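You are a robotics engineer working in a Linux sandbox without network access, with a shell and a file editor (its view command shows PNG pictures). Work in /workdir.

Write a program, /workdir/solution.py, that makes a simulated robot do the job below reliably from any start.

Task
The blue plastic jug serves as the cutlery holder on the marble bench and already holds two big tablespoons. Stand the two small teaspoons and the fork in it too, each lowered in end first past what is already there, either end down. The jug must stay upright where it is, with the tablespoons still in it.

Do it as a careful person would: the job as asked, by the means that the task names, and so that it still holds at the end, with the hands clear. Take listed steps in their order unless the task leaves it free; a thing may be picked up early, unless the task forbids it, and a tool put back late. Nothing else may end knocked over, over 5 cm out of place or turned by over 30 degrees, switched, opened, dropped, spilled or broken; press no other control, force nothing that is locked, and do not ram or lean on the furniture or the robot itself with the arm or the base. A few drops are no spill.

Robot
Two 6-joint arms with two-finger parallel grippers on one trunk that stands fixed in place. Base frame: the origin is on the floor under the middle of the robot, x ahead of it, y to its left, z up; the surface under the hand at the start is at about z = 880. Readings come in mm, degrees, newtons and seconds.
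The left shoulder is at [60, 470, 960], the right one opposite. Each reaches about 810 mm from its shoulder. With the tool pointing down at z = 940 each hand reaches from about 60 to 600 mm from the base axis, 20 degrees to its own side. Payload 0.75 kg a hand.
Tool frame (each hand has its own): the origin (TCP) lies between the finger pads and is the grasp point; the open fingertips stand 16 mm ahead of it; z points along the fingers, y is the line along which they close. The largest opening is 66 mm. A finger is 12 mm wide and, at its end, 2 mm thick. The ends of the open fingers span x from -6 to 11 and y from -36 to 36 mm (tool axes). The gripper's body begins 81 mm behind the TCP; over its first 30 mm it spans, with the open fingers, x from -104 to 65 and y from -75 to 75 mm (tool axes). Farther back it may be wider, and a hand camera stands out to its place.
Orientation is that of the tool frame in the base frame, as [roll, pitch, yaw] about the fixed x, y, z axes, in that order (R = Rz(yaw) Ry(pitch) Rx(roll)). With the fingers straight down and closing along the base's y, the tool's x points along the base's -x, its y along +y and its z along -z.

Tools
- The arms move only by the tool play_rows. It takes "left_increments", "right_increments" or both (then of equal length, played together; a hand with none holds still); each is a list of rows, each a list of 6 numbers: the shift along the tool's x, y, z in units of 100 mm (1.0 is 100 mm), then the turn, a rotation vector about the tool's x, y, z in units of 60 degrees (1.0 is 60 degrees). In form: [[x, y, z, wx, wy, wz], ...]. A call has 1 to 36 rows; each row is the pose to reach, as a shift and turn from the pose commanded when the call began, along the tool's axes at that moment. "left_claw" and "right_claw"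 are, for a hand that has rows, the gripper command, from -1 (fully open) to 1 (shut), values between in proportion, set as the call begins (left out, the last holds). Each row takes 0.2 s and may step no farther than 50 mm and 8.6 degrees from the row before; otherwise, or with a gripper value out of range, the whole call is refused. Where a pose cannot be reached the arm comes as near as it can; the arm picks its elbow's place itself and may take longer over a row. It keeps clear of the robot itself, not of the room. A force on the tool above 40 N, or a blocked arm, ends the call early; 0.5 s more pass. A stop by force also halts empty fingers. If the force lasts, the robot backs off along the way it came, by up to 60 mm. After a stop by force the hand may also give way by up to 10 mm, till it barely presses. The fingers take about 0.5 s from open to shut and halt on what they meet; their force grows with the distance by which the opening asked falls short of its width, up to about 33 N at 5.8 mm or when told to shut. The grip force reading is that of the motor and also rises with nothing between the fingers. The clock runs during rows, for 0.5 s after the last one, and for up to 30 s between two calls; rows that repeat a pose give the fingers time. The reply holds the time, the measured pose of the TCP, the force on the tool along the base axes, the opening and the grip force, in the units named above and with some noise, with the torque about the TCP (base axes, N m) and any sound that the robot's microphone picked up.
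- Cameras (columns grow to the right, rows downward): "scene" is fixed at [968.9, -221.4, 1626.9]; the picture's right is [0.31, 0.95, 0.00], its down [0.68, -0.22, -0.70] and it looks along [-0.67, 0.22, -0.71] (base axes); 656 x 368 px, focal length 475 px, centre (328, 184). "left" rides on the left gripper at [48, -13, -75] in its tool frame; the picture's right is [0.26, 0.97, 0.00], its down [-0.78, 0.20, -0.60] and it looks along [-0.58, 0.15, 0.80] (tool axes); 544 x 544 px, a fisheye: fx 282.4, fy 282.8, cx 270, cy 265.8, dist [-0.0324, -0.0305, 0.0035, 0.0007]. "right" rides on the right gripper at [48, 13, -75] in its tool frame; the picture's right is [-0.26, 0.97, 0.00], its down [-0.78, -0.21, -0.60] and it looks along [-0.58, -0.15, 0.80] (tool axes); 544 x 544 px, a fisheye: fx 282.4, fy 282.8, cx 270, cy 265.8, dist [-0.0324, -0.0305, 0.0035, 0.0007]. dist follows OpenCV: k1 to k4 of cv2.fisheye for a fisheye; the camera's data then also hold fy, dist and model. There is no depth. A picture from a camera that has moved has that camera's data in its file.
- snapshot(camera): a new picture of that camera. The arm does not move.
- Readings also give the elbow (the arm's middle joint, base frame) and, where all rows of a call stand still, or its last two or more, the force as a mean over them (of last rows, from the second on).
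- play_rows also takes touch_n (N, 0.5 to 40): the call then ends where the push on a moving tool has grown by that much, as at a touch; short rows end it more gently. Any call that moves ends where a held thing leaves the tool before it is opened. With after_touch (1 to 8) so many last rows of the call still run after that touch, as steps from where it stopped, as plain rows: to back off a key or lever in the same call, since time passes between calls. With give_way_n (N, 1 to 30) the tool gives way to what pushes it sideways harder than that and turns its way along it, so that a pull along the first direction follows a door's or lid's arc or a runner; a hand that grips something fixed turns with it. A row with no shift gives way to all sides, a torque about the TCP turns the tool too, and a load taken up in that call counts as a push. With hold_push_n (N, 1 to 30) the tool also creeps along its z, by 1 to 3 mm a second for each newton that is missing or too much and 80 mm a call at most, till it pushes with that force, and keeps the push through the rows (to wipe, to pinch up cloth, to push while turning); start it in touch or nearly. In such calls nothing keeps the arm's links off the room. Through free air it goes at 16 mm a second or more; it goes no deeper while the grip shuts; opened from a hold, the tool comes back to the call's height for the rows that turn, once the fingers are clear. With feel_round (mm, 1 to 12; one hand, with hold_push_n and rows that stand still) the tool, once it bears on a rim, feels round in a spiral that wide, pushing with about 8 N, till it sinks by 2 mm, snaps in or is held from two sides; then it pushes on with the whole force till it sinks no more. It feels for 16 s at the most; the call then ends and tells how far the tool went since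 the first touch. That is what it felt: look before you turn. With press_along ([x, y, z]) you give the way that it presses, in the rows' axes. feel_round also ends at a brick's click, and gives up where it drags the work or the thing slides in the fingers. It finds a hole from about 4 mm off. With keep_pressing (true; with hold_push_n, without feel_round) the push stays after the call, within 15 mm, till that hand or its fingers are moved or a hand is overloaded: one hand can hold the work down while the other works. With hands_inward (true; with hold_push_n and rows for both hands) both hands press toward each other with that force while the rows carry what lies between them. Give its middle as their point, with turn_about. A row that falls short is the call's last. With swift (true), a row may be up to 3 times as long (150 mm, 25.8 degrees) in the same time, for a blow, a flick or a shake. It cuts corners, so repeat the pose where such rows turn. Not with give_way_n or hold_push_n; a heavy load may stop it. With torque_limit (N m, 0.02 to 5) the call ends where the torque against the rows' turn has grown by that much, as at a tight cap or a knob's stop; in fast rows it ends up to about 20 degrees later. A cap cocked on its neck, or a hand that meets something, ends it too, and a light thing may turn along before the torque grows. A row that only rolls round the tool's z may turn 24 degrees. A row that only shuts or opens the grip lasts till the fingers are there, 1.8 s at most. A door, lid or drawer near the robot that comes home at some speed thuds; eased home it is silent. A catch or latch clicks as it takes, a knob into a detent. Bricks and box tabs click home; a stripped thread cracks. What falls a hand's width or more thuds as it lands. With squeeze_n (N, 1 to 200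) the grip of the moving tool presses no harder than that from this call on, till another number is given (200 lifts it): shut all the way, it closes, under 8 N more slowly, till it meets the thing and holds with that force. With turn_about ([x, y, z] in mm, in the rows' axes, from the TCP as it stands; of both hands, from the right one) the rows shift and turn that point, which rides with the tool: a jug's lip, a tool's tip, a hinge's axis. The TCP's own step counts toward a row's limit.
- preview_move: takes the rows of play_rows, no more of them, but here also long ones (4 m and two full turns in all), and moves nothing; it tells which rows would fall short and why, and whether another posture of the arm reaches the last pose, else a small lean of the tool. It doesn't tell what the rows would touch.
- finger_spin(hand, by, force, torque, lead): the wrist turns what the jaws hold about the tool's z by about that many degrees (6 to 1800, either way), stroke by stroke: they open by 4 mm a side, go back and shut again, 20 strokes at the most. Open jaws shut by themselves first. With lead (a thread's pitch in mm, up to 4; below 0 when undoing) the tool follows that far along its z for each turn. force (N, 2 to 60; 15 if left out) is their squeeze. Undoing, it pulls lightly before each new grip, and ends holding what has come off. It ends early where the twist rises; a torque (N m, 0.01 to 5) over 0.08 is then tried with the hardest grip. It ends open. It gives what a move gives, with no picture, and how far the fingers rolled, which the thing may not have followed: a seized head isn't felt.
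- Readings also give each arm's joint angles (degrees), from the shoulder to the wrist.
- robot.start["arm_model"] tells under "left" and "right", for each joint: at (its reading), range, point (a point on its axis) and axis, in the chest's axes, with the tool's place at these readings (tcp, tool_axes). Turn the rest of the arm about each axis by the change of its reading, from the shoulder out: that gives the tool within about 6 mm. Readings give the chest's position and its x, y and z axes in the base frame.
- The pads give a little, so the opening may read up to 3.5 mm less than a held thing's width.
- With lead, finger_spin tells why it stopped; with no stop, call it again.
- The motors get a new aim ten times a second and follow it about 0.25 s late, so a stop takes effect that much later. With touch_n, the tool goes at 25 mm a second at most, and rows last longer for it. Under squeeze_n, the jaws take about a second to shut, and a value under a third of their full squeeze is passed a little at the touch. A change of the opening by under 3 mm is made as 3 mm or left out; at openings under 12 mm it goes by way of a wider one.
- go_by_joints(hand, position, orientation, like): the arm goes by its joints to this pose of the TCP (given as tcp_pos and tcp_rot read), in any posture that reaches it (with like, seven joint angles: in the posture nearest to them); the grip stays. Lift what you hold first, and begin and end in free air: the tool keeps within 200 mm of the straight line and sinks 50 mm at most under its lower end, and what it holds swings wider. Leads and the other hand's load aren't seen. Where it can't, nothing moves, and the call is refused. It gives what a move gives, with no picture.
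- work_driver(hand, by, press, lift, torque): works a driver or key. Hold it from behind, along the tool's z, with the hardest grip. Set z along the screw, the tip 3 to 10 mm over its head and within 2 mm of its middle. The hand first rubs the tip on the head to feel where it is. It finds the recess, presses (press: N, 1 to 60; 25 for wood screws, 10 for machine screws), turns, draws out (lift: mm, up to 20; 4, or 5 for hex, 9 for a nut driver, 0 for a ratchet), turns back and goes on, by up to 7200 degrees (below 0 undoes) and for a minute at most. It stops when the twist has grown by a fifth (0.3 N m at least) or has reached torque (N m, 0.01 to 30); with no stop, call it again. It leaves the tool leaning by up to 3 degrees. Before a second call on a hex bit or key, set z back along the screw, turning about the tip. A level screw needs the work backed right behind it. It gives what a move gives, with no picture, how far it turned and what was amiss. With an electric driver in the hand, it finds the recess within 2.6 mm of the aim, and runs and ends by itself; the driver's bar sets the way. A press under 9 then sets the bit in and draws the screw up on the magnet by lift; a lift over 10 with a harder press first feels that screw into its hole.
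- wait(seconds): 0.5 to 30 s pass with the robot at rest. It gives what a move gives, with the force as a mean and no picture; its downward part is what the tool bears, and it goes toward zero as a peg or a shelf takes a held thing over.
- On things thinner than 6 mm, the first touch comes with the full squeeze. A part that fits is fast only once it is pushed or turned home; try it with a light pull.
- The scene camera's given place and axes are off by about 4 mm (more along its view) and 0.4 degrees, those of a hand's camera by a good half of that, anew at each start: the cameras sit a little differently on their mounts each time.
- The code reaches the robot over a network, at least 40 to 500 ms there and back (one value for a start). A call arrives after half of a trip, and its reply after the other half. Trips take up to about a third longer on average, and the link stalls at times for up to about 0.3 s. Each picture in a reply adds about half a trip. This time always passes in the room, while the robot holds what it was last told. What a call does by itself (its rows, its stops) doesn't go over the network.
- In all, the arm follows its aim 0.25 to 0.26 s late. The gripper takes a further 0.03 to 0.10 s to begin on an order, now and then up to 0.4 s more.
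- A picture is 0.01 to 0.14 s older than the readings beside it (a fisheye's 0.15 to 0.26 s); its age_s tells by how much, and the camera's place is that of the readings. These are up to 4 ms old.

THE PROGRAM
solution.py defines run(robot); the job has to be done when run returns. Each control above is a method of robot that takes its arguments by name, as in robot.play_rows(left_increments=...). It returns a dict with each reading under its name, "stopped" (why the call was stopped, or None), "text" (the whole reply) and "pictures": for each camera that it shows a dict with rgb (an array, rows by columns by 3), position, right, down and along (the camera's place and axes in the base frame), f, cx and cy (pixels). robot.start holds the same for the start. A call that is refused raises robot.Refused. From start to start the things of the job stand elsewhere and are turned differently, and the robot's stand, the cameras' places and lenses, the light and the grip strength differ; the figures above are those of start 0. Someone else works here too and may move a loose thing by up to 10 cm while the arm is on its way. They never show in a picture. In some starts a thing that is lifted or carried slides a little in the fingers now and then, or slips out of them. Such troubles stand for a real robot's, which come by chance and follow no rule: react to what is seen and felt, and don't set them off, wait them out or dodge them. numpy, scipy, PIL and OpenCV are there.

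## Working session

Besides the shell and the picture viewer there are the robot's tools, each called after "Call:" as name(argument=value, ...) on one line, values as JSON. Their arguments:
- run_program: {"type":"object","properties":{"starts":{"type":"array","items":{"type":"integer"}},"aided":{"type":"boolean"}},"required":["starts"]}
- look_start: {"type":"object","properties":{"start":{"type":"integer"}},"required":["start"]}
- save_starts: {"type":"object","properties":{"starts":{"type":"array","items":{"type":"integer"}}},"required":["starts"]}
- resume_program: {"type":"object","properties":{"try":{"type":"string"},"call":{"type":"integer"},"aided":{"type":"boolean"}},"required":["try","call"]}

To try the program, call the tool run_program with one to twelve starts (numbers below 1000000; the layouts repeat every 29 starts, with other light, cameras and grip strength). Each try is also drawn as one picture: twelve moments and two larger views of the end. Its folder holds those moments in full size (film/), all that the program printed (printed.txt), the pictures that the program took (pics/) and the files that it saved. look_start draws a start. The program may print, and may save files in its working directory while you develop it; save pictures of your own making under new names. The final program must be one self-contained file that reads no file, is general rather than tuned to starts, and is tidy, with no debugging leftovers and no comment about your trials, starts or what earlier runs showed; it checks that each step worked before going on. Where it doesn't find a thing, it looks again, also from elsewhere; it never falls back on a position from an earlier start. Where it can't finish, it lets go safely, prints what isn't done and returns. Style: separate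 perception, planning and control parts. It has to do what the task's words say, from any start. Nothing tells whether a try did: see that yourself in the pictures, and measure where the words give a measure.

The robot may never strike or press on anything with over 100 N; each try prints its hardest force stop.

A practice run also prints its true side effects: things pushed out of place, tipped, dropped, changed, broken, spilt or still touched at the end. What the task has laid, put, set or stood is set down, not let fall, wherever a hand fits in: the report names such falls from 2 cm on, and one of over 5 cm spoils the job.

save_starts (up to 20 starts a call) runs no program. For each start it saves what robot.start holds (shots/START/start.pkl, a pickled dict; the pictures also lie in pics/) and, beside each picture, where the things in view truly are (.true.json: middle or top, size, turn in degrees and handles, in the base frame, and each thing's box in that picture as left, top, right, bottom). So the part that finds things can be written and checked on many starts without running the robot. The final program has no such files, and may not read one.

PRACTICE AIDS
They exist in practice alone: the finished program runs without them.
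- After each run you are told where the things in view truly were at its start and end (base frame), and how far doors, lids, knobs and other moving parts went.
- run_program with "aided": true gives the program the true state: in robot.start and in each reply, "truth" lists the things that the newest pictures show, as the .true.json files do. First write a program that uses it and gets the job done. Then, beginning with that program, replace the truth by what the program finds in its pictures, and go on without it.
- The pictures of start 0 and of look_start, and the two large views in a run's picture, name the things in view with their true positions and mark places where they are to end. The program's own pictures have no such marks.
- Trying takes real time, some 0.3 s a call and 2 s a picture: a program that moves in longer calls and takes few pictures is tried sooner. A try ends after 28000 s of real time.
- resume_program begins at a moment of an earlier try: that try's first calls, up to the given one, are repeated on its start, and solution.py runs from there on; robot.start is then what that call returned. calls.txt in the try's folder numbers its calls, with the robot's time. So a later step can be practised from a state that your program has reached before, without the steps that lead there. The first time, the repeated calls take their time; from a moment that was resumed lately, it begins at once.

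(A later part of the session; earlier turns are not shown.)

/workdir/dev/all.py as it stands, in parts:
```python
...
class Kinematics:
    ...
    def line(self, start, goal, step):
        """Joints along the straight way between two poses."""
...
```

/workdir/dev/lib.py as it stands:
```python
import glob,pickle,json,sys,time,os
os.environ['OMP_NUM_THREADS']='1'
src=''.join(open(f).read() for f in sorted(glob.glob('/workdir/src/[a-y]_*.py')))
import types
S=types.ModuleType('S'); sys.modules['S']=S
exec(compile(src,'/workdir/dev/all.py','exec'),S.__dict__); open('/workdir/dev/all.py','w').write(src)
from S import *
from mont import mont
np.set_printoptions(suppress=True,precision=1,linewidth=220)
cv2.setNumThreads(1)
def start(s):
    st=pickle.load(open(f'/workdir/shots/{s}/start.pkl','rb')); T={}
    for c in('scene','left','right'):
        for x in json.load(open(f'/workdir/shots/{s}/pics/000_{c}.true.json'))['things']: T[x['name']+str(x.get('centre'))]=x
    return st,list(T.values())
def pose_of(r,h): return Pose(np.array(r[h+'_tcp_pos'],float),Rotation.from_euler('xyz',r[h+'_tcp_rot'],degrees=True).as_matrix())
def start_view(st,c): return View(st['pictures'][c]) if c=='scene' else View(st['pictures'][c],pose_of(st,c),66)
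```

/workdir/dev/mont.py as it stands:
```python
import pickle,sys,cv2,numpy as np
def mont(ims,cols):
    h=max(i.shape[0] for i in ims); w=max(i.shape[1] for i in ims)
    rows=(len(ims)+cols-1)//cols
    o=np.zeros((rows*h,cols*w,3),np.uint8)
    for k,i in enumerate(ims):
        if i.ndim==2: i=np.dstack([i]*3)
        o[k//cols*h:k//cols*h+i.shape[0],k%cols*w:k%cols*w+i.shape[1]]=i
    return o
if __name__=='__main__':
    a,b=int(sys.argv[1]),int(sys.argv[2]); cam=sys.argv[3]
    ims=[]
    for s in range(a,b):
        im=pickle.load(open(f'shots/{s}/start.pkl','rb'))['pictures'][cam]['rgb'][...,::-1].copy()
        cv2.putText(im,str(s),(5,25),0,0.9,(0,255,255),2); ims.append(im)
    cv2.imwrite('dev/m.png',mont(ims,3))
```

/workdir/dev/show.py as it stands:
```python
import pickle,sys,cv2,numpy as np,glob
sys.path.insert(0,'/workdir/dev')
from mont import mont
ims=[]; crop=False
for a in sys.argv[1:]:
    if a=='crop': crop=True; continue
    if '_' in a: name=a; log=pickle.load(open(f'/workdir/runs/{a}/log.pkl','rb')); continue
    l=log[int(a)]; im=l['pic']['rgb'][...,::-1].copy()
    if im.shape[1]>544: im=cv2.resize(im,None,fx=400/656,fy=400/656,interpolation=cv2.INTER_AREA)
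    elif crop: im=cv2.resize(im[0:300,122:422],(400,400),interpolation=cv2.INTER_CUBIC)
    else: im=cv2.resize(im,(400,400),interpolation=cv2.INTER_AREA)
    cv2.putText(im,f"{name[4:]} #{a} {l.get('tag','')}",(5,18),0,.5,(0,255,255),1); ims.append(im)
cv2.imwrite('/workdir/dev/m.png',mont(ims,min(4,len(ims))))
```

```bash
cd /workdir; cut -c1-190 runs/016_start0/trace.txt | grep -v "find_pieces\|set_sectors" | head -90
```

```text
[   25] fit_rim #1 (array([ 533.3,   95.5, 1006.4]), array([ 2.7, -6.5, -3.6]), array([ 0.4, -0.5, -0. ])) 
[   25]    in jug tablespoon r30 side296 z964 [884.0, 1045.0] tilt117
[   25]    in jug tablespoon r41 side276 z971 [880.0, 1061.0] tilt95
[   28] plan_move left c7.7 from19 lean37.0 spin0.0 roll0.0  
[   42] track_piece #3 0.80 [502.5 239.6 884.1 282.3   0.2   0.8  -0. ] 
[   45] mid #4 0.73 [497.7 238.8 882.3 282.6   0.2   3.4   0.4]
[   56] touch_down err [ 0.5  0.1 -0.4] 
[   58] grip left 0.0 -> 9.6 F32.8 at [487.1 282.5 897.3] [-0.3, 0.7, 11.4] q[  10.   18.  107.   49.   47. -101.] 
[   60]    held #5 w 9.6 model [494.8 242.2 925.3] true-model [ 4.2 -1.2  0.7] dyaw5 dtilt-2 [921.0, 931.0] jug []
[   68] fit_rim #6 (array([ 533.7,   94.3, 1012.6]), array([ 0.4, -1.1,  2.6]), array([-1.1,  0.6,  0. ])) 
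[   72]    held #7 w 9.6 model [ 536.4  106.1 1095. ] true-model [ 0.6 -0.1  1. ] dyaw4 dtilt2 [1032.0, 1159.0] jug []
[   72] fit_rim #8 (array([ 530.6,  107.2, 1012.6]), array([-3.1, 12.9, -0. ]), array([-0.,  0.,  0.])) 
[   75]    held #9 w 9.6 model [ 547.5  107.9 1025.4] true-model [ 0.5 -0.9  0.6] dyaw4 dtilt2 [963.0, 1089.0] jug []
[   75] fit_rim #10 (array([ 530.3,  101.5, 1010. ]), array([-0.3, -5.7, -2.6]), array([-0.,  0.,  0.])) 
[   78] fit_rim #11 (array([ 530.4,  100.3, 1009.2]), array([ 0.1, -1.2, -0.7]), array([-0.,  0., -0.])) 
[   92] touch_down err [0.8 0.1 1.2] 
[   92]    held #12 w 9.6 model [563.4 100.3 944.7] true-model [ 0.6 -1.3  0.3] dyaw4 dtilt2 [883.0, 1007.0] jug []
[   94] grip left 26.0 -> 26.4 F0.2 at [558.2 100.2 990.3] [9.4, -8.8, 1.3] q[  45.   36.   58.  -31.   60. -125.] 
[   94] placed [17.  0.  4.] side 0.0 swing [ -9.9 -12.5   0. ] c4.3
[  101] fit_rim #13 (array([ 536.2,   96.1, 1007.9]), array([ 2.9,  0.7, -2.1]), array([ 0.5, -0.6, -0. ])) 
[  101]    in jug teaspoon r36 side2 z945 [883.0, 1007.0] tilt77
[  101]    in jug tablespoon r41 side276 z971 [880.0, 1061.0] tilt95
[  101]    in jug tablespoon r26 side291 z962 [883.0, 1041.0] tilt120
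[  101] new_side 3.0 
[  101] PRINT A teaspoon stands in the jug.
[  105] plan_move left c7.2 from19 lean48.0 spin0.0 roll0.0  
[  120] track_piece #15 0.68 [387.  225.8 882.5  69.5  -1.2  -0.4   0. ] 
[  123] mid #16 0.56 [386.6 221.4 883.6  68.9  -1.8  -0.5  -0.2]
[  133] touch_down err [-0.3  0.  -0.8] 
[  136] grip left 0.0 -> 9.9 F32.8 at [365.3 174.3 897.5] [-7.5, 7.3, 10.8] q[ 60.  39.  76. -36. 100. 133.] 
[  138]    held #17 w 9.9 model [384.3 218.4 926. ] true-model [ 0.7  4.6 -1. ] dyaw1 dtilt-3 [922.0, 929.0] jug []
[  152] fit_rim #18 (array([ 535. ,   97.7, 1012.9]), array([-1.3,  1.6,  2.9]), array([-0.7,  0.6,  0. ])) 
[  156]    held #19 w 9.2 model [ 533.1  120.2 1087.7] true-model [1.9 3.8 3.3] dyaw4 dtilt4 [1029.0, 1154.0] jug []
[  156] fit_rim #20 (array([ 531. ,  102.4, 1007. ]), array([-3.9,  4.7, -5.8]), array([-0.2,  0. , -0. ])) 
[  160] fit_rim #21 (array([ 529.5,   99.9, 1008.4]), array([-1.6, -2.5,  1.4]), array([-0.1, -0. ,  0. ])) 
[  163] fit_rim #22 (array([ 529.8,   99.1, 1008.6]), array([ 0.3, -0.7,  0.1]), array([-0.1, -0.1,  0. ])) 
[  178] touch_down err [ 1.5 -0.9 -1.3] 
[  178]    held #23 w 9.2 model [549.8 118.1 941.5] true-model [2.2 1.9 3.5] dyaw4 dtilt3 [882.0, 1008.0] jug []
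[  180] grip left 26.0 -> 26.1 F0.0 at [543.2 121.2 989.2] [2.1, -3.8, 8.1] q[  44.   39.   50.  -26.   75. -108.] 
[  180] placed [8.  8.9 4. ] side 48.0 swing [ -9.9 -12.6   0. ] c7.2
[  188] fit_rim #24 (array([ 532.8,  101. , 1007.9]), array([-3.4,  4.9, -2.1]), array([ 0.3, -0.7, -0. ])) 
[  188]    in jug teaspoon r33 side57 z944 [880.0, 1007.0] tilt92
[  188]    in jug teaspoon r34 side24 z940 [879.0, 1001.0] tilt88
[  188]    in jug tablespoon r40 side277 z970 [880.0, 1061.0] tilt90
[  188]    in jug tablespoon r17 side283 z960 [877.0, 1043.0] tilt114
[  188] new_side 61.5 
[  188] PRINT A teaspoon stands in the jug.
[  201] plan_move right c11.1 from100 lean-15 spin180 roll0 f(470,-110,-30)0.00 
[  211] track_piece #26 0.90 [ 488.3 -293.1  878.2   76.9    1.9   -0.2   -0. ] 
[  214] mid #27 0.82 [ 483.  -291.6  878.8   78.4    2.5    2.6    1.1]
[  225] touch_down err [ 0.3 -0.7  3. ] 
[  226]   call 121 play_rows STOP stopped in row 1 (right hand): the force on the tool passed its limit at 43 N (the reading []
[  227] PRINT Setback: the right arm stopped: stopped in row 1 (right hand
[  241] fit_rim #29 (array([ 523.4,  101.3, 1008.8]), array([-3.6, -6.3, -1.2]), array([-0.3,  0.2,  0. ])) 
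[  241]    in jug teaspoon r33 side57 z944 [880.0, 1007.0] tilt92
[  241]    in jug teaspoon r34 side24 z940 [879.0, 1001.0] tilt88
[  241]    in jug tablespoon r17 side283 z960 [877.0, 1043.0] tilt114
[  241]    in jug tablespoon r40 side277 z970 [880.0, 1061.0] tilt90
[  251] plan_move right c9.8 from100 lean15 spin0 roll0 f(410,-200,-60)0.00 
[  262] track_piece #31 0.88 [ 482.  -294.8  876.3   76.6    2.5    0.1    0. ] 
[  264] mid #32 0.84 [ 477.9 -292.   878.3   77.     4.     2.1    0.1]
[  273] touch_down err [1.3 0.3 3.4] 
[  275] grip right 0.0 -> 5.9 F32.8 at [ 478.5 -280.8  895.5] [-1.1, -0.1, 11.4] q[ 21.  20.  96.  10.  55. -62.] 
[  277]    held #33 w 5.9 model [ 475.5 -293.8  921.1] true-model [ 0.5 -0.2  0.9] dyaw-1 dtilt-3 [918.0, 927.0] jug [525.0, 104.0]
[  296] touch_down err [0.7 0.4 0.2] 
[  298] grip right 26.0 -> 23.8 F0.0 at [ 412.1 -209.6  898.5] [-6.7, -2.6, 17.8] q[ 43.  23.  90. -16.  71. 109.] 
[  305] plan_move left c5.6 from68 lean48.0 spin0.0 roll0.0  
[  320] track_piece #35 0.80 [ 409.9 -205.   878.4  295.2   -0.2    0.3    0. ] 
[  323] mid #36 0.72 [ 407.4 -206.1  880.2  296.    -1.3    1.8    0.7]
[  340] touch_down err [ 4.6 -0.7  1.9] 
[  342] grip left 0.0 -> 7.6 F33.1 at [ 399.6 -176.9  896.8] [2.4, 2.2, 6.7] q[62. 57. 42. -1. 32. -3.] 
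[  345]    held #37 w 7.6 model [ 406.6 -203.6  899. ] true-model [-1.6  3.6  2. ] dyaw2 dtilt-0 [893.0, 910.0] jug []
[  355] fit_rim #38 (array([ 519.4,  100.4, 1009. ]), array([-4.1, -0.9, -1. ]), array([0.2, 0.9, 0. ])) 
[  359]    held #39 w 7.3 model [ 477.2  115.2 1102.5] true-model [-4.2  1.8  6.5] dyaw3 dtilt3 [1018.0, 1200.0] jug [525.0, 104.0]
[  359] fit_rim #40 None 
[  362]    held #41 w 7.3 model [ 474.7  107.1 1054. ] true-model [-3.7  1.9  7. ] dyaw3 dtilt3 [966.0, 1155.0] jug []
[  362] fit_rim #42 (array([ 527. ,   98.8, 1011.4]), array([ 7.6, -1.6,  2.4]), array([ 0. ,  0.1, -0. ])) 
[  365] fit_rim #43 (array([ 527.1,  100. , 1012.1]), array([0.1, 1.2, 0.7]), array([ 0.2, -0.2, -0. ])) 
[  377] touch_down err [ 1.2 -0.3  6.9] 
[  377]    held #44 w 7.3 model [478.5  99.6 984.8] true-model [-2.5  1.4  7.2] dyaw3 dtilt3 [896.0, 1088.0] jug []
[  379] grip left 26.0 -> 26.4 F0.0 at [ 477.4  110.8 1018.9] [3.9, -1.6, -1.0] q[29. 35. 52. 33. 87. 75.] 
[  379] placed [-22.   0.   4.] side 180.0 swing [-10.  -12.5   0. ] c5.4
[  387] fit_rim #45 (array([ 508.2,  103.9, 1008.4]), array([-15.3,   2.5,  -1.6]), array([-0. ,  0.1,  0. ])) 
[  387]    in jug teaspoon r11 side112 z928 [883.0, 973.0] tilt137
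[  387]    in jug teaspoon r10 side61 z927 [880.0, 974.0] tilt135
[  387]    in jug fork r44 side196 z978 [883.0, 1074.0] tilt80
[  387]    in jug tablespoon r18 side273 z960 [877.0, 1042.0] tilt114
[  387]    in jug tablespoon r41 side266 z971 [880.0, 1061.0] tilt90
[  387] new_side 183.9 
[  387] PRINT A fork stands in the jug.
```

View /workdir/runs/016_start0/film.png

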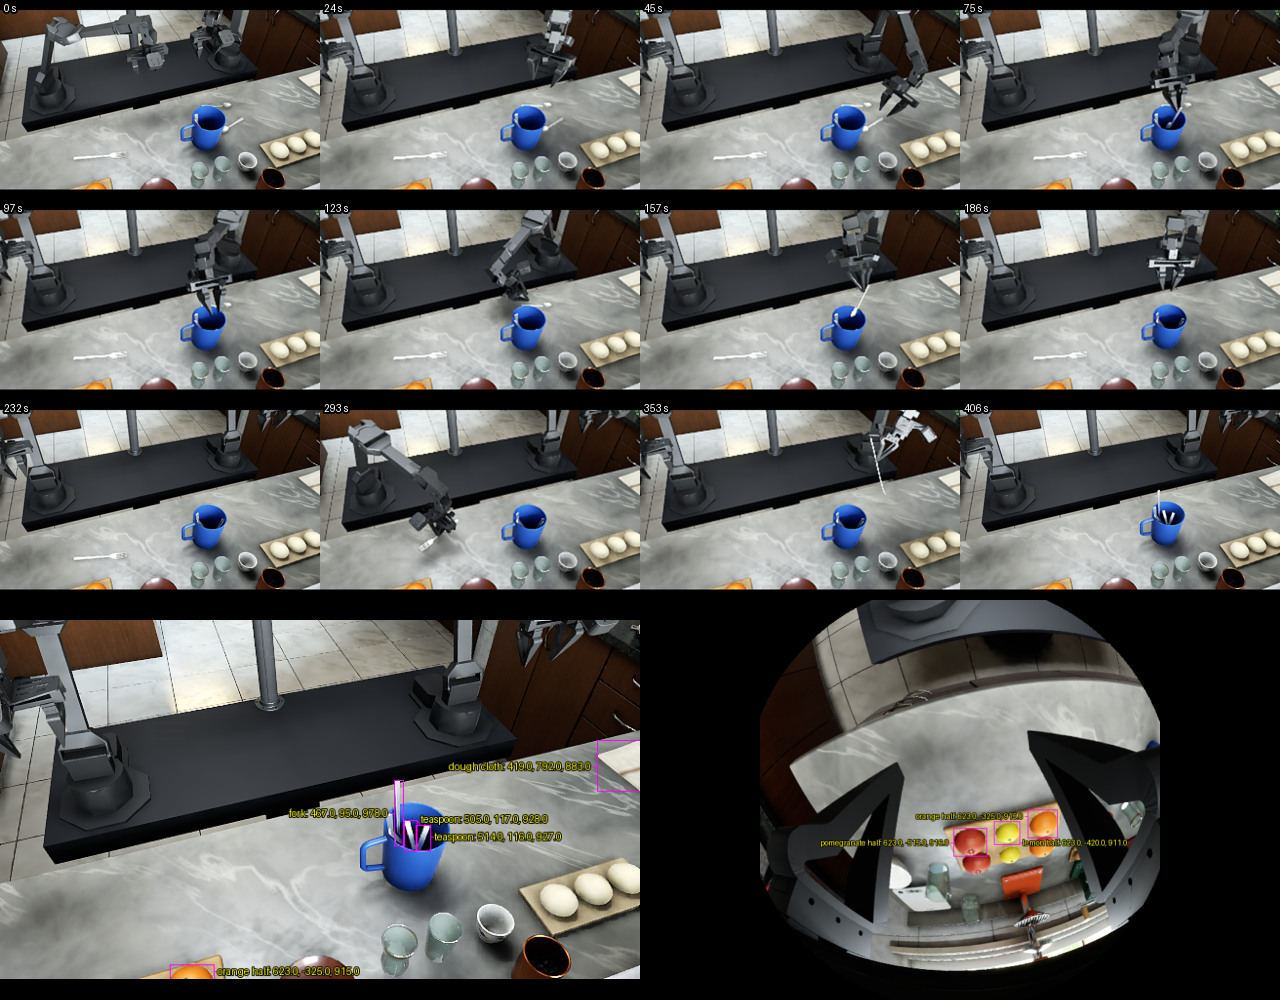

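```bash
cd /workdir; for s in 9 5; do echo == $s; cut -c1-170 runs/016_start$s/trace.txt | grep -v "find_pieces\|set_sectors\|track_piece\|mid #\|PRINT A\|new_side" | sed 's/array(//g; s/, *\[[^[]*$//' ; done
```

```text
== 9
[   19] fit_rim #1 ([ 461.3,  155.7, 1006.9]), [-8.9,  4.6, -3.1])
[   19]    in jug tablespoon r41 side187 z971 [880.0, 1061.0] tilt95
[   19]    in jug tablespoon r30 side206 z964 [884.0, 1045.0] tilt117
[   37] plan_move left c7.1 from68 lean0 spin180 roll0 t(470,400,-105)0.00 (2.0s)
[   58] touch_down err [1.4 1.4 5.5] 
[   60] grip left 0.0 -> 6.8 F32.8 at [483.9 406.5 896.8] [4.5, 3.9, 13.9] q[ 7. 20. 95.  5. 65.  1.] 
[   62]    held #8 w 6.8 model [481.3 397.2 917.8] true-model [-3.3  1.8 -1.8] dyaw-3 dtilt-4 [912.0, 921.0] jug [468.0, 154.0]
[   76] touch_down err [ 0.8 -0.4  2.2] 
[   78] grip left 26.0 -> 25.6 F0.1 at [472.  400.7 896.9] [6.9, -1.8, 10.3] q[ 9. 17. 99.  0. 63. 84.] 
[   83] plan_move left c4.0 from19 lean48.0 spin0.0 roll0.0  
[  112] touch_down err [ 1.8 -0.3 -2.6] 
[  115] grip left 0.0 -> 9.4 F32.9 at [497.6 442.7 906.9] [6.5, 1.5, 12.0] q[ -14.   38.   78.   43.   97. -130.] 
[  117]    held #12 w 9.4 model [478.3 396.7 940.1] true-model [ -7.3   2.3 -13.1] dyaw-4 dtilt-5 [923.0, 931.0] jug [468.0, 154.0]
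[  125] fit_rim #13 ([452. , 153.3, 998.2]), [ -9.3,  -2.4, -11.8])
[  129]    held #14 w 9.4 model [ 465.   147.2 1073.1] true-model [ 5.  -3.2  7.9] dyaw-2 dtilt5 [1019.0, 1144.0] jug [468.0, 154.0]
[  129] fit_rim #15 ([ 456.1,  153.3, 1000.4]), [4.1, 0.1, 2.2])
[  133] fit_rim #16 ([ 459.2,  156.4, 1001.5]), [3.1, 3. , 1.1])
[  135] fit_rim #17 ([ 462.1,  159.4, 1002.9]), [3. , 3. , 1.5])
[  148] touch_down err [ 0.6 -1.8  4. ] 
[  148]    held #18 w 9.0 model [492.1 144.3 941.1] true-model [ 3.9 -5.3  9.9] dyaw-4 dtilt5 [888.0, 1013.0] jug [468.0, 154.0]
[  151] grip left 26.0 -> 25.9 F0.1 at [489.2 146.  990.6] [2.0, -3.2, 9.3] q[  40.   18.   83.   -9.   52. -160.] 
[  151] placed [15.5 -6.9  4. ] side 336.0 swing [0. 0. 0.] c3.9
[  158] fit_rim #19 ([ 454.4,  154.4, 1003.8]), [-6.8, -1.2, -6.2])
[  158]    in jug teaspoon r35 side319 z944 [881.0, 1007.0] tilt81
[  158]    in jug tablespoon r40 side186 z970 [880.0, 1060.0] tilt94
[  158]    in jug tablespoon r30 side206 z964 [884.0, 1045.0] tilt117
[  158] placed [15.5 -6.9  4. ] side 310.5 swing [0. 0. 0.] c3.9
[  177] plan_move left c7.4 from68 lean0 spin0 roll0 t(470,340,15)0.00 
[  203] touch_down err [ 0.4 -0.5  1.9] 
[  205] grip left 0.0 -> 6.5 F32.7 at [408.5 318.2 897.6] [-1.2, -0.8, 9.5] q[ 21.  12. 106.   5.  64.  68.] 
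[  207]    held #26 w 6.1 model [397.9 314.  924.9] true-model [-2.9 -2.  -2.9] dyaw-4 dtilt-4 [918.0, 926.0] jug [468.0, 154.0]
[  218] touch_down err [ 2.1 -0.6  0.7] 
[  220] grip left 26.0 -> 25.2 F0.1 at [477.6 346.3 897.1] [2.4, 3.2, 14.2] q[17. 20. 94. -0. 65. 32.] 
[  226] plan_move left c3.9 from19 lean48.0 spin0.0 roll0.0  
[  251] touch_down err [ 1.5  0.3 -5.6] 
[  254] grip left 0.0 -> 9.4 F33.1 at [420.  343.8 894.8] [-1.2, 2.0, 10.6] q[ 35.   2. 136. -80.  32. 120.] 
[  256]    held #30 w 9.4 model [462.3 356.8 925.8] true-model [  2.7 -15.8   8.2] dyaw-5 dtilt-6 [930.0, 938.0] jug [468.0, 154.0]
[  267] fit_rim #31 ([460.5, 156.4, 991. ]), [  6. ,   1.9, -19. ])
[  271]    held #32 w 9.4 model [ 455.4  178.3 1070.9] true-model [ 4.6 -0.3  9.1] dyaw-3 dtilt8 [1016.0, 1143.0] jug [468.0, 154.0]
[  271] fit_rim #33 ([458.4, 151.9, 999.2]), [-2.1, -4.5,  8.3])
[  275] fit_rim #34 ([460.9, 153.6, 999.4]), [2.5, 1.8, 0.2])
[  277] fit_rim #35 ([ 462.6,  155.8, 1000.8]), [1.7, 2.2, 1.4])
[  292] touch_down err [0.3 0.9 0.9] 
[  292]    held #36 w 9.0 model [479.1 184.6 935.9] true-model [ 5.9 -0.6 10.1] dyaw-3 dtilt8 [884.0, 1008.0] jug [468.0, 154.0]
[  294] grip left 26.0 -> 25.9 F0.0 at [477.1 181.9 985.2] [-3.2, -0.7, 11.2] q[ 45.  36.  56. -27.  96. -76.] 
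[  294] placed [ 8.5 14.7  4. ] side 60.0 swing [-10.  -12.5   0. ] c3.9
[  302] fit_rim #37 ([ 455.1,  154. , 1002.4]), [ 0.7, -0.4, -7.6])
[  302]    in jug teaspoon r38 side62 z945 [884.0, 1007.0] tilt79
[  302]    in jug teaspoon r34 side317 z944 [881.0, 1007.0] tilt81
[  302]    in jug tablespoon r39 side187 z969 [881.0, 1058.0] tilt102
[  302]    in jug tablespoon r30 side206 z964 [884.0, 1045.0] tilt117
[  315] plan_move left c7.1 from68 lean43.0 spin0.0 roll0.0  (2.4s)
[  343] touch_down err [ 0.8 -0.3  8.8] 
[  345] grip left 0.0 -> 0.0 F25.7 at [511.7 -55.5 906. ] [-1.7, 1.4, 3.6] q[50. 49. 53. -2. 36. 11.] 
[  347]    held #41 w 0.0 model [531.9 -76.1 909.6] true-model [ -9.9  -5.9 -25.6] dyaw-3 dtilt-5 [880.0, 887.0] jug [469.0, 154.0]
[  347] PRINT Setback: the fork is not in the fingers.
[  350] grip left 26.0 -> 25.9 F0.1 at [510.4 -55.2 927.4] [-6.2, 8.5, -5.0] q[50. 48. 48. -3. 43. 10.] 
[  366] fit_rim #43 ([ 465.1,  154.9, 1008.5]), [-6.3,  3.9, -1.5])
[  366]    in jug teaspoon r38 side62 z945 [884.0, 1007.0] tilt79
[  366]    in jug teaspoon r34 side317 z944 [881.0, 1007.0] tilt81
[  366]    in jug tablespoon r39 side187 z969 [881.0, 1058.0] tilt102
[  366]    in jug tablespoon r30 side206 z964 [884.0, 1045.0] tilt117
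[  374] plan_move left c5.5 from68 lean48.0 spin0.0 roll0.0  
[  403] touch_down err [ 1.2 -0.5  4.1] 
[  405] grip left 0.0 -> 0.0 F26.0 at [511.9 -53.2 901.7] [1.1, -1.7, 4.5] q[50. 46. 60. -5. 27. 14.] 
[  407]    held #47 w 0.0 model [533.7 -73.7 903.5] true-model [-11.7  -8.3 -19.5] dyaw-3 dtilt-6 [880.0, 887.0] jug [469.0, 154.0]
[  407] PRINT Setback: the fork is not in the fingers.
[  410] grip left 26.0 -> 25.9 F0.1 at [511.9 -52.2 924.4] [14.4, -15.8, -3.4] q[50. 46. 56. -5. 34. 13.] 
[  426] fit_rim #49 ([ 465.1,  155.1, 1008.7]), [-6.5,  4.2, -1.3])
[  426]    in jug teaspoon r38 side62 z945 [884.0, 1007.0] tilt79
[  426]    in jug teaspoon r34 side317 z944 [881.0, 1007.0] tilt81
[  426]    in jug tablespoon r39 side187 z969 [881.0, 1058.0] tilt102
[  426]    in jug tablespoon r30 side206 z964 [884.0, 1045.0] tilt117
[  434] plan_move left c6.2 from68 lean37.0 spin0.0 roll0.0  
[  464] touch_down err [ 1.4 -1.5  0.8] 
[  467] grip left 0.0 -> 7.2 F33.4 at [512.4 -60.3 899.5] [10.2, -13.3, 10.6] q[50. 55. 40.  0. 49.  8.] 
[  469]    held #53 w 7.2 model [532.  -77.4 924.1] true-model [-9.  -1.6 -0.1] dyaw-2 dtilt-4 [919.0, 930.0] jug [469.0, 154.0]
[  480] fit_rim #54 ([ 462.7,  156. , 1009.6]), [-2.4,  0.9, -0.4])
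[  484]    held #55 w 7.2 model [ 473.5  136.6 1114.5] true-model [ 0.5 -4.6 -0.5] dyaw-1 dtilt-3 [1020.0, 1208.0] jug [469.0, 154.0]
[  484] fit_rim #56 None 
[  487]    held #57 w 7.2 model [ 464.4  126.8 1058.2] true-model [-0.4 -3.8 -0.2] dyaw-2 dtilt-3 [963.0, 1152.0] jug [469.0, 154.0]
[  487] fit_rim #58 None 
[  490] fit_rim #59 None 
[  507] touch_down err [ 2.9 -0.  -0.3] 
[  507]    held #60 w 7.2 model [469.9 115.3 977.7] true-model [-3.9 -2.3  0.3] dyaw-3 dtilt-8 [884.0, 1071.0] jug [472.0, 149.0]
[  510] grip left 26.0 -> 26.3 F0.0 at [ 469.   126.5 1007.6] [3.8, -1.1, 8.5] q[ 28.  19.  84.  42.  57. 107.] 
[  510] placed [  2.3 -21.9   4. ] side 276.0 swing [0. 0. 0.] c5.4
[  517] fit_rim #61 ([ 466.6,  150.3, 1008.3]), [ 1.6, -4.9, -1.7])
[  517]    in jug teaspoon r39 side55 z945 [884.0, 1007.0] tilt79
[  517]    in jug teaspoon r32 side298 z941 [879.0, 1003.0] tilt80
[  517]    in jug fork r38 side264 z975 [883.0, 1067.0] tilt71
[  517]    in jug tablespoon r36 side124 z968 [879.0, 1058.0] tilt79
[  517]    in jug tablespoon r26 side113 z962 [877.0, 1048.0] tilt108
[  522] calls 267
== 5
[   19] fit_rim #1 ([ 294.8,  119.3, 1013.4]), [-2.8, -3.1,  3.4])
[   19]    in jug tablespoon r41 side329 z971 [880.0, 1061.0] tilt95
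[   19]    in jug tablespoon r30 side348 z964 [884.0, 1045.0] tilt117
[   23] plan_move left c2.0 from19 lean48.0 spin0.0 roll0.0  
[   43] touch_down err [1.7 0.2 1. ] 
[   45] grip left 0.0 -> 9.9 F32.5 at [335.2 403.2 899.2] [2.6, 4.5, 12.2] q[ -20.    1.  141.   60.   64. -136.] 
[   47]    held #5 w 9.9 model [344.2 356.4 929.9] true-model [-6.2 -4.4 -4.9] dyaw-3 dtilt-2 [920.0, 930.0] jug [302.0, 122.0]
[   55] fit_rim #6 ([ 296.5,  118. , 1016. ]), [ 1.8, -1.3,  6. ])
[   58]    held #7 w 9.5 model [ 272.5  126.7 1097. ] true-model [-2.5 -1.7 -5. ] dyaw-1 dtilt4 [1029.0, 1155.0] jug [302.0, 122.0]
[   58] fit_rim #8 ([ 295.9,  116.6, 1016.2]), [-0.7, -1.4,  0.2])
[   61]    held #9 w 9.5 model [ 270.7  112.  1028.6] true-model [-1.7 -1.  -4.6] dyaw-1 dtilt5 [961.0, 1086.0] jug [302.0, 122.0]
[   61] fit_rim #10 ([ 297.5,  118.8, 1014.8]), [ 1.7,  2.2, -1.5])
[   63] fit_rim #11 ([ 298.3,  119.6, 1014. ]), [ 0.8,  0.8, -0.8])
[   76] touch_down err [-0.7 -1.5 -1.3] 
[   76]    held #12 w 9.2 model [268.1 104.7 946.9] true-model [-2.1  0.3 -0.9] dyaw-0 dtilt4 [884.0, 1008.0] jug [302.0, 122.0]
[   78] grip left 26.0 -> 26.2 F0.1 at [271.3 106.3 996.9] [-3.2, 3.7, -2.3] q[47. 17. 84. 27. 89. 69.] 
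[   78] placed [-15.5  -6.9   4. ] side 204.0 swing [-13.3  -8.9   0. ] c2.0
[   85] fit_rim #13 ([ 295.9,  116.8, 1015. ]), [ 1.1, -2.5,  5. ])
[   85]    in jug teaspoon r40 side205 z946 [884.0, 1007.0] tilt80
[   85]    in jug tablespoon r31 side349 z964 [884.0, 1045.0] tilt117
[   85]    in jug tablespoon r41 side329 z971 [880.0, 1061.0] tilt93
[   89] plan_move left c2.5 from19 lean48.0 spin0.0 roll0.0  
[  111] touch_down err [0.7 0.  0.1] 
[  113] grip left 0.0 -> 9.9 F33.0 at [411.9 414.3 895.7] [-5.4, 2.9, 13.7] q[  24.   -4.  146. -100.   28.  130.] 
[  115]    held #17 w 9.9 model [458.1 423.  927.5] true-model [ 6.9 -4.   2.5] dyaw-3 dtilt-3 [926.0, 934.0] jug []
[  126] fit_rim #18 ([ 300.4,  124.1, 1004.3]), [ 4.5,  7.3, -5.7])
[  129]    held #19 w 9.2 model [ 293.5  148.5 1086.8] true-model [3.5 4.5 0.2] dyaw-0 dtilt10 [1024.0, 1150.0] jug []
[  129] fit_rim #20 ([ 296.5,  124.6, 1010.8]), [-3.9,  0.5,  6.4])
[  132] fit_rim #21 ([ 298.2,  125.1, 1011.6]), [1.7, 0.4, 0.8])
[  134] fit_rim #22 ([ 298. ,  124.7, 1013.1]), [-0.1, -0.4,  1.5])
[  148] touch_down err [ 1.5  0.8 -4.2] 
[  148]    held #23 w 9.5 model [310.4 157.9 943.8] true-model [4.6 5.1 2.2] dyaw-1 dtilt10 [884.0, 1008.0] jug []
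[  150] grip left 26.0 -> 26.5 F0.1 at [306.6 151.8 989.5] [-1.0, -0.4, 5.4] q[ 63.  23.  76. -22. 102. -46.] 
[  150] placed [ 6.8 20.9  4. ] side 72.0 swing [-13.3  -8.9   0. ] c2.5
[  156] fit_rim #24 ([ 299.7,  124.1, 1009.2]), [ 3.8,  7.3, -0.8])
[  156]    in jug teaspoon r23 side283 z938 [880.0, 996.0] tilt116
[  156]    in jug teaspoon r16 side153 z930 [881.0, 979.0] tilt132
[  156]    in jug tablespoon r40 side327 z971 [880.0, 1061.0] tilt90
[  156]    in jug tablespoon r29 side338 z964 [882.0, 1045.0] tilt117
[  156] placed [ 6.8 20.9  4. ] side 180.0 swing [-13.3  -8.9   0. ] c2.5
[  165] plan_move right c5.6 from118 lean37.0 spin180.0 roll0.0  (2.8s)
[  187] touch_down err [ 0.1 -0.4  2.1] 
[  189] grip right 0.0 -> 5.4 F32.8 at [ 397.9 -244.4  893.9] [0.7, -2.3, 9.8] q[  18.   13.  114.   43.   53. -102.] 
[  191]    held #28 w 5.4 model [ 391.  -225.   911.4] true-model [5.  3.  7.6] dyaw-2 dtilt-3 [915.0, 923.0] jug [301.0, 122.0]
[  199] fit_rim #29 ([ 306. ,  121.4, 1006.3]), [ 6.3, -2.7, -3.7])
[  202]    held #30 w 4.8 model [ 306.7  115.7 1108.9] true-model [ 0.3 -0.7 -9.9] dyaw-0 dtilt-1 [1002.0, 1196.0] jug [301.0, 122.0]
[  202] fit_rim #31 None 
[  205] fit_rim #32 None 
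[  207] fit_rim #33 None 
[  213] touch_down err [ 0.6  0.8 13.6] 
[  213]    held #34 w 4.8 model [326.8 157.2 988.2] true-model [ -1.8  -4.2 -10.2] dyaw-2 dtilt-3 [884.0, 1072.0] jug [301.0, 122.0]
[  215] grip right 26.0 -> 25.8 F0.1 at [ 321.2  147.4 1012.6] [9.2, 22.5, 5.4] q[  69.   40.   49.   -8.   50. -168.] 
[  215] placed [11.  19.1  4. ] side 60.0 swing [14.8 -6.   0. ] c3.2
[  235] fit_rim #35 ([ 296.9,  123. , 1012.1]), [-2.8, -1.1,  2.1])
[  235]    in jug teaspoon r22 side278 z937 [879.0, 995.0] tilt112
[  235]    in jug teaspoon r16 side153 z930 [881.0, 979.0] tilt132
[  235]    in jug fork r37 side47 z975 [883.0, 1068.0] tilt71
[  235]    in jug tablespoon r40 side327 z971 [880.0, 1061.0] tilt90
[  235]    in jug tablespoon r24 side345 z963 [877.0, 1048.0] tilt108
[  255] calls 147
```

```bash
cd /workdir; cut -c1-170 runs/016_start2/trace.txt | grep -v "set_sectors\|PRINT A\|new_side" | sed 's/array(//g; s/, *\[[^[]*$//' | head -62
```

```text
[   12] find_pieces #0 t(512,307,-66)0.49 t(328,283,-30)0.48 t(630,-291,-177)0.40 f(267,-128,87)0.40 (4.6s)
[   22] fit_rim #1 ([ 465.7,   63.6, 1007.3]), [ 8.7,  0.6, -2.7])
[   22]    in jug tablespoon r41 side104 z971 [880.0, 1061.0] tilt95
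[   22]    in jug tablespoon r30 side124 z964 [884.0, 1045.0] tilt117
[   25] find_pieces #2 t(524,307,-63)0.89 t(340,280,-30)0.71 t(530,361,-138)0.23 f(521,390,-126)0.21 
[   25] plan_move left c2.9 from19 lean48.0 spin0.0 roll0.0  
[   38] track_piece #3 0.80 [520.2 319.1 879.2 297.    1.7   0.4  -0. ] 
[   40] mid #4 0.74 [519.7 317.4 879.4 296.    1.4   0.4  -0.9]
[   47] touch_down err [ 5.   0.  10.2] 
[   49] grip left 0.0 -> 0.0 F25.8 at [503.8 363.2 905.1] [-12.0, -1.5, 2.3] q[  -4.   17.  113.   67.   50. -114.] 
[   50]    held #5 w 0.0 model [523.7 320.5 928. ] true-model [ -3.7  -6.5 -45. ] dyaw-2 dtilt-2 [880.0, 887.0] jug [462.0, 70.0]
[   50] PRINT Setback: the teaspoon is not in the fingers.
[   53] grip left 26.0 -> 26.0 F0.1 at [502.2 363.4 942.8] [-0.6, -2.0, -8.2] q[  -4.   13.  111.   62.   53. -106.] 
[   59] find_pieces #6 t(328,283,-30)0.49 t(513,304,-66)0.49 t(630,-291,-177)0.41 f(267,-128,87)0.40 (4.5s)
[   74] fit_rim #7 ([ 468.7,   67.6, 1009.3]), [11.7,  4.6, -0.7])
[   74]    in jug tablespoon r30 side124 z964 [884.0, 1045.0] tilt117
[   74]    in jug tablespoon r41 side104 z971 [880.0, 1061.0] tilt95
[   78] find_pieces #8 t(341,287,-30)0.74 t(525,316,-63)0.68 f(306,164,90)0.24 f(303,268,-87)0.23 
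[   78] plan_move left c5.3 from68 lean0 spin0 roll0 t(380,280,-90)0.00 
[   87] track_piece #9 0.83 [334.2 291.2 883.5 331.4   1.7   1.7   0. ] 
[   89] mid #10 0.72 [336.  289.3 884.2 331.    0.8   1.   -0.4]
[   98] touch_down err [ 0.4  0.1 -0.1] 
[  100] grip left 0.0 -> 6.8 F33.1 at [342.4 286.  896.2] [2.5, -2.1, 18.1] q[ 33.   3. 119.   0.  56.   4.] 
[  102]    held #11 w 6.8 model [326.2 295.8 921.1] true-model [ 2.8  1.2 -0.1] dyaw-2 dtilt2 [916.0, 926.0] jug []
[  114] touch_down err [ 0.5 -0.6 -0.2] 
[  116] grip left 26.0 -> 25.2 F0.0 at [379.5 272.6 896.4] [-1.3, 1.8, 3.1] q[ 32.  11. 109.   0.  60. -58.] 
[  122] find_pieces #12 t(527,313,-60)0.81 t(386,276,-90)0.72 t(252,356,-90)0.37 t(508,379,-126)0.22 
[  122] plan_move left c3.5 from19 lean48.0 spin0.0 roll0.0  
[  131] track_piece #13 0.74 [382.8 279.2 875.2 270.1   1.2  -0.2   0. ] 
[  134] mid #14 0.42 [381.3 282.9 878.  269.9   1.2   0.3  -0.2]
[  140] touch_down err [0.4 0.  3.1] 
[  141]   call 74 play_rows STOP stopped in row 1 (left hand): the force on the tool passed its limit at 42 N (the readings []
[  142] PRINT Setback: the left arm stopped: stopped in row 1 (left hand):
[  150] find_pieces #15 t(513,304,-66)0.47 t(630,-291,-177)0.41 t(265,-253,-87)0.40 f(267,-128,87)0.40 (4.3s)
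[  164]   call 80 play_rows STOP None [('heard', 'thud, thud')]
[  164] fit_rim #16 ([ 468.8,   67.4, 1009.5]), [11.8,  4.4, -0.5])
[  168] find_pieces #17 t(526,311,-63)0.86 f(629,434,93)0.40 t(634,326,-87)0.27 t(534,366,-138)0.25 
[  168] plan_move left c6.4 from19 lean43.0 spin0.0 roll0.0  
[  178] track_piece #18 0.83 [520.6 318.8 881.6 297.    1.5   0.1   0. ] 
[  180] mid #19 0.79 [521.1 318.1 879.1 297.    1.9   0.5   0. ]
[  188] touch_down err [ 0.7 -0.   2.9] 
[  190] grip left 0.0 -> 9.8 F32.8 at [500.9 360.9 897.1] [-7.1, 2.8, 11.7] q[  -3.   18.  112.   62.   48. -108.] 
[  192]    held #20 w 9.8 model [515.  319.8 921.5] true-model [-1.  -4.8 -1.5] dyaw-3 dtilt-1 [915.0, 926.0] jug []
[  203] fit_rim #21 ([ 464.2,   66.9, 1011.2]), [-4.6, -0.5,  1.2])
[  208]    held #22 w 9.5 model [ 450.    59.2 1085.2] true-model [ 1.  -0.2 -1.2] dyaw-3 dtilt3 [1021.0, 1148.0] jug [462.0, 70.0]
[  208] fit_rim #23 None 
[  211]    held #24 w 9.4 model [ 456.3   46.6 1024.1] true-model [-0.3 -0.6  1.9] dyaw-3 dtilt4 [964.0, 1089.0] jug [462.0, 70.0]
[  211] fit_rim #25 ([ 458.8,   64.8, 1011.4]), [-5.4, -2.1,  0.2])
[  213] fit_rim #26 ([ 458.6,   65. , 1010.8]), [-0.2,  0.1, -0.6])
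[  219] touch_down err [ 0.2 -1.4 27.2] 
[  222] grip left 26.0 -> 26.3 F0.0 at [ 455.1   29.7 1020.1] [-4.3, 2.9, -2.2] q[ 40.  37.  48.  26.  77. 122.] 
[  222] placed [ -1.8 -16.9   4. ] side 264.0 swing [-11.2 -11.4   0. ] c6.4
[  222] PRINT Setback: the left arm cannot reach that far.
[  228] find_pieces #27 t(630,-291,-177)0.41 t(265,-253,-87)0.40 f(267,-128,87)0.40 t(265,250,-87)0.36 (4.2s)
[  239] fit_rim #28 ([ 462. ,   59.2, 1011.5]), [ 6. , -0.8,  1.5])
[  239]    in jug teaspoon r20 side285 z933 [880.0, 985.0] tilt54
[  239]    in jug tablespoon r40 side94 z971 [880.0, 1061.0] tilt89
[  239]    in jug tablespoon r11 side100 z957 [878.0, 1035.0] tilt120
[  242] find_pieces #29 f(254,289,-87)0.42 t(248,410,-90)0.25 f(510,388,-126)0.23 f(211,327,-87)0.23 
[  249] find_pieces #30 f(191,-581,9)0.46 f(290,-400,90)0.31 f(295,-512,-84)0.25 f(183,-378,93)0.22 (2.1s)
[  255] find_pieces #31 f(254,491,-87)0.42 t(476,580,51)0.38 t(508,686,-138)0.37 f(430,628,30)0.37 (2.1s)
[  260] find_pieces #32 f(251,384,-87)0.43 f(212,329,-87)0.32 t(244,492,96)0.32 f(300,366,90)0.18 (2.0s)
```

```bash
cd /workdir/dev; cat > t_held.py <<'E'
from lib import *
ims=[]
for a in sys.argv[1:]:
    if '_' in a: name=a; L=pickle.load(open(f'/workdir/runs/{a}/log.pkl','rb')); continue
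    l=L[int(a)]; im=l['pic']['rgb'][...,::-1]
    im=cv2.resize((255*(im[130:290,220:320]/255.)**.75).astype(np.uint8),None,fx=2.6,fy=2.6,interpolation=cv2.INTER_CUBIC)
    for y in range(0,160,20): cv2.line(im,(0,int(y*2.6)),(12,int(y*2.6)),(0,0,255),1)
    cv2.putText(im,f"{name[4:]} #{a} {l['width']}",(5,14),0,.5,(0,255,255),1); ims.append(im)
cv2.imwrite('m.png',mont(ims,6))
E
python3 t_held.py 016_start5 5 6 7 9 11 12 17 18 19 21 22 23 016_start9 30 31 32 34 35 36
```

```text
(no output)
```

View /workdir/dev/m.png

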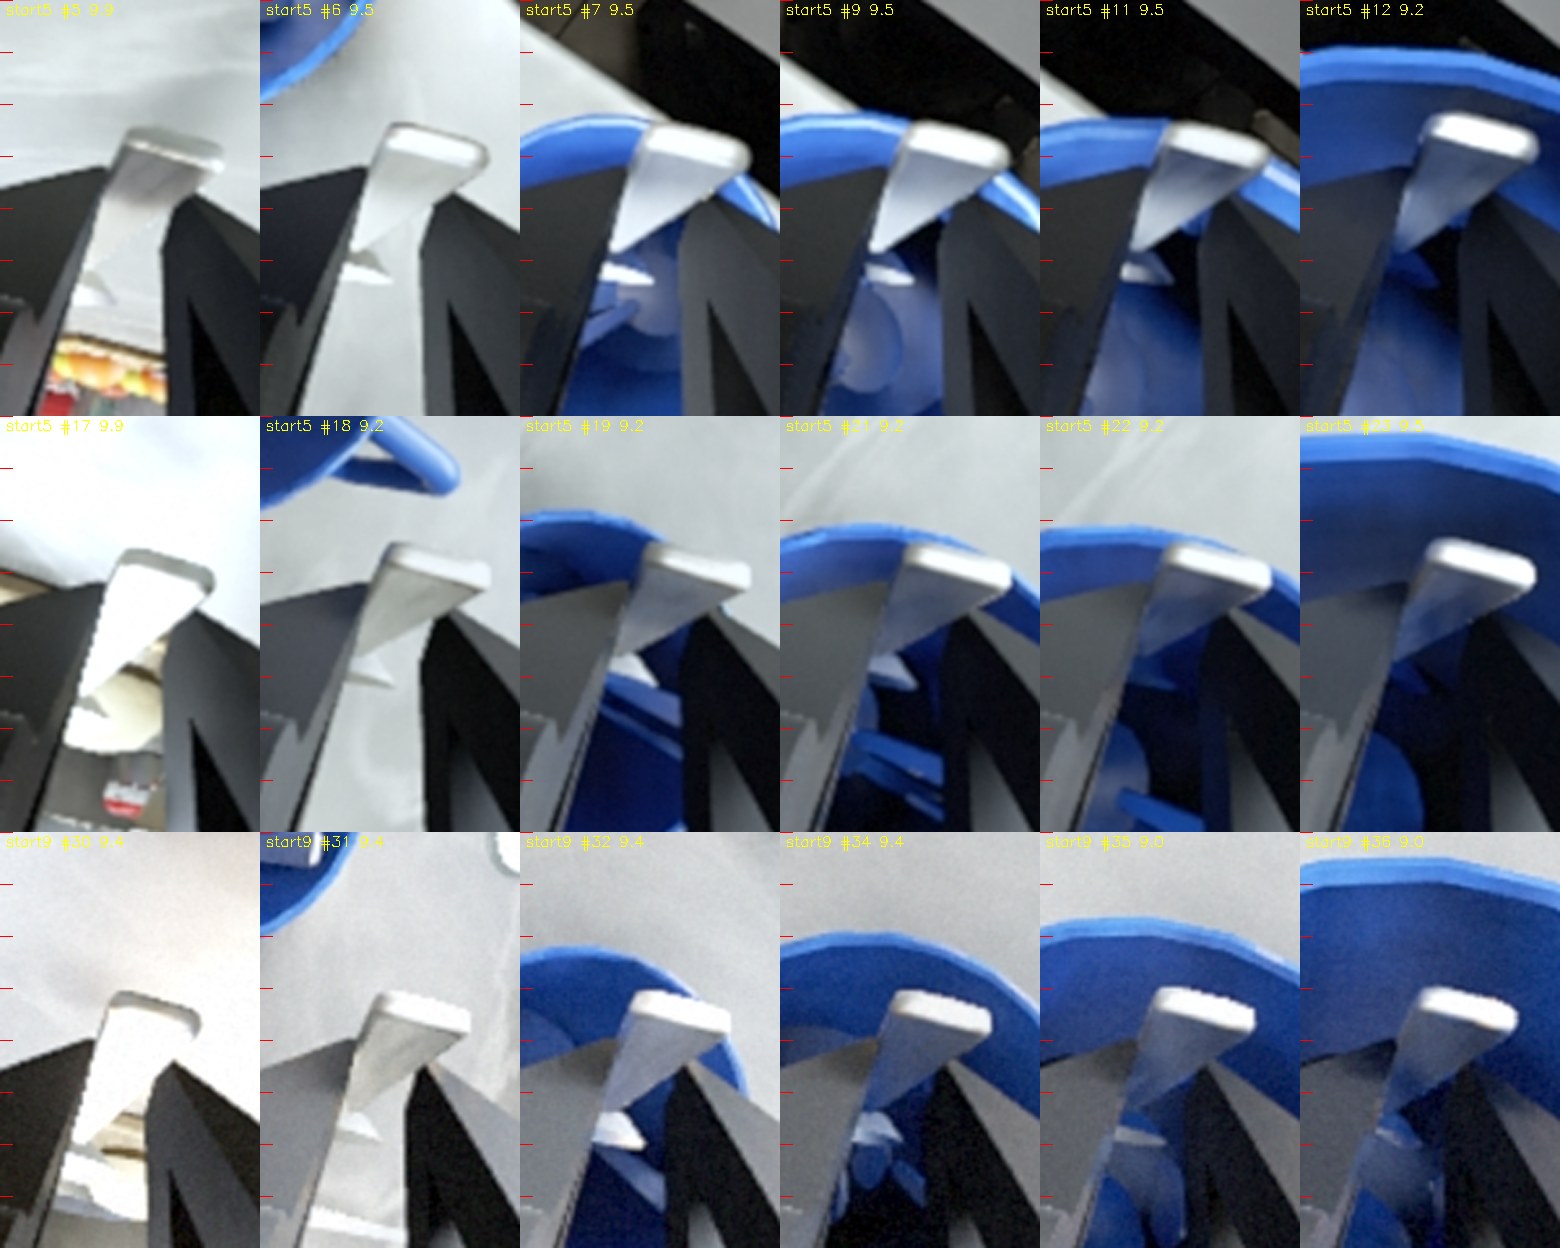

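```bash
cd /workdir/dev; python3 t_held.py 013_start5 5 6 7 18 19 20 016_start0 5 6 7 17 18 19 37 38 39 016_start9 53 54 55
```

```text
(no output)
```

View /workdir/dev/m.png

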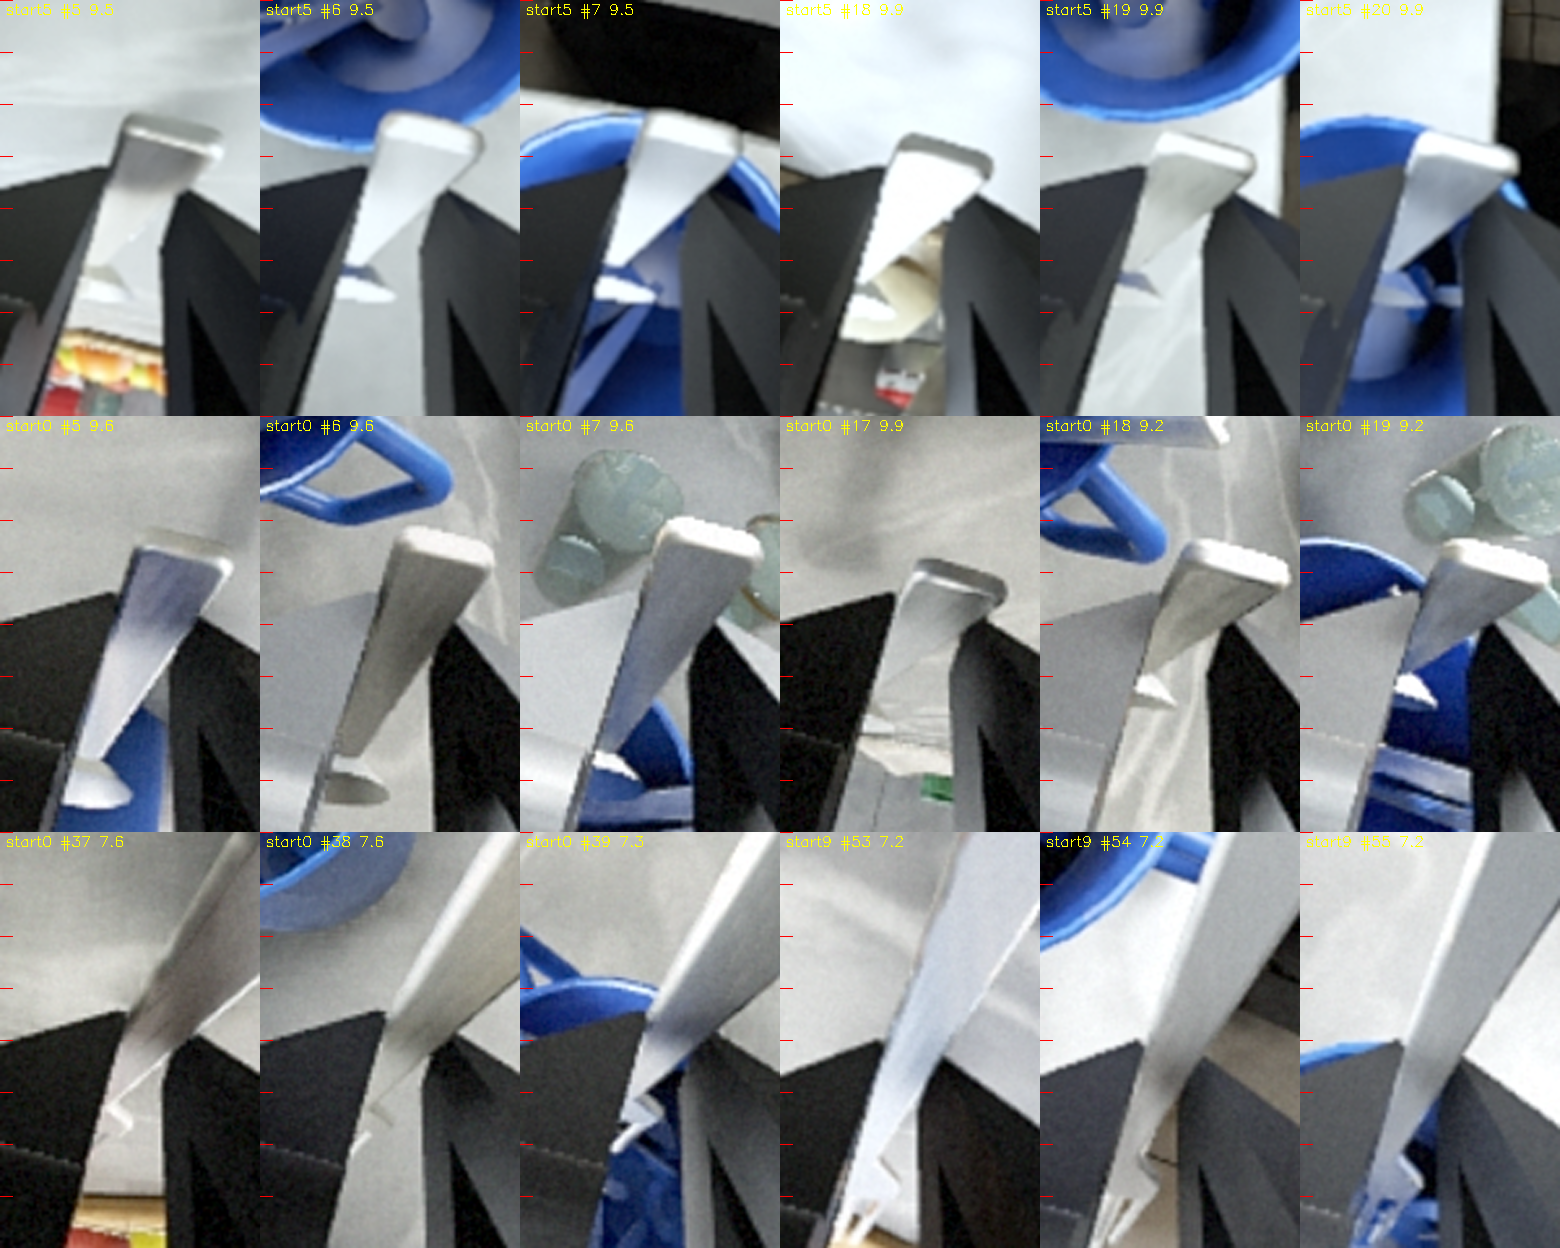

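```bash
cd /workdir; python3 dev/show.py 016_start9 54 56 58 59 016_start5 29 31 32 33 016_start0 38 40 42 43
```

```text
(no output)
```

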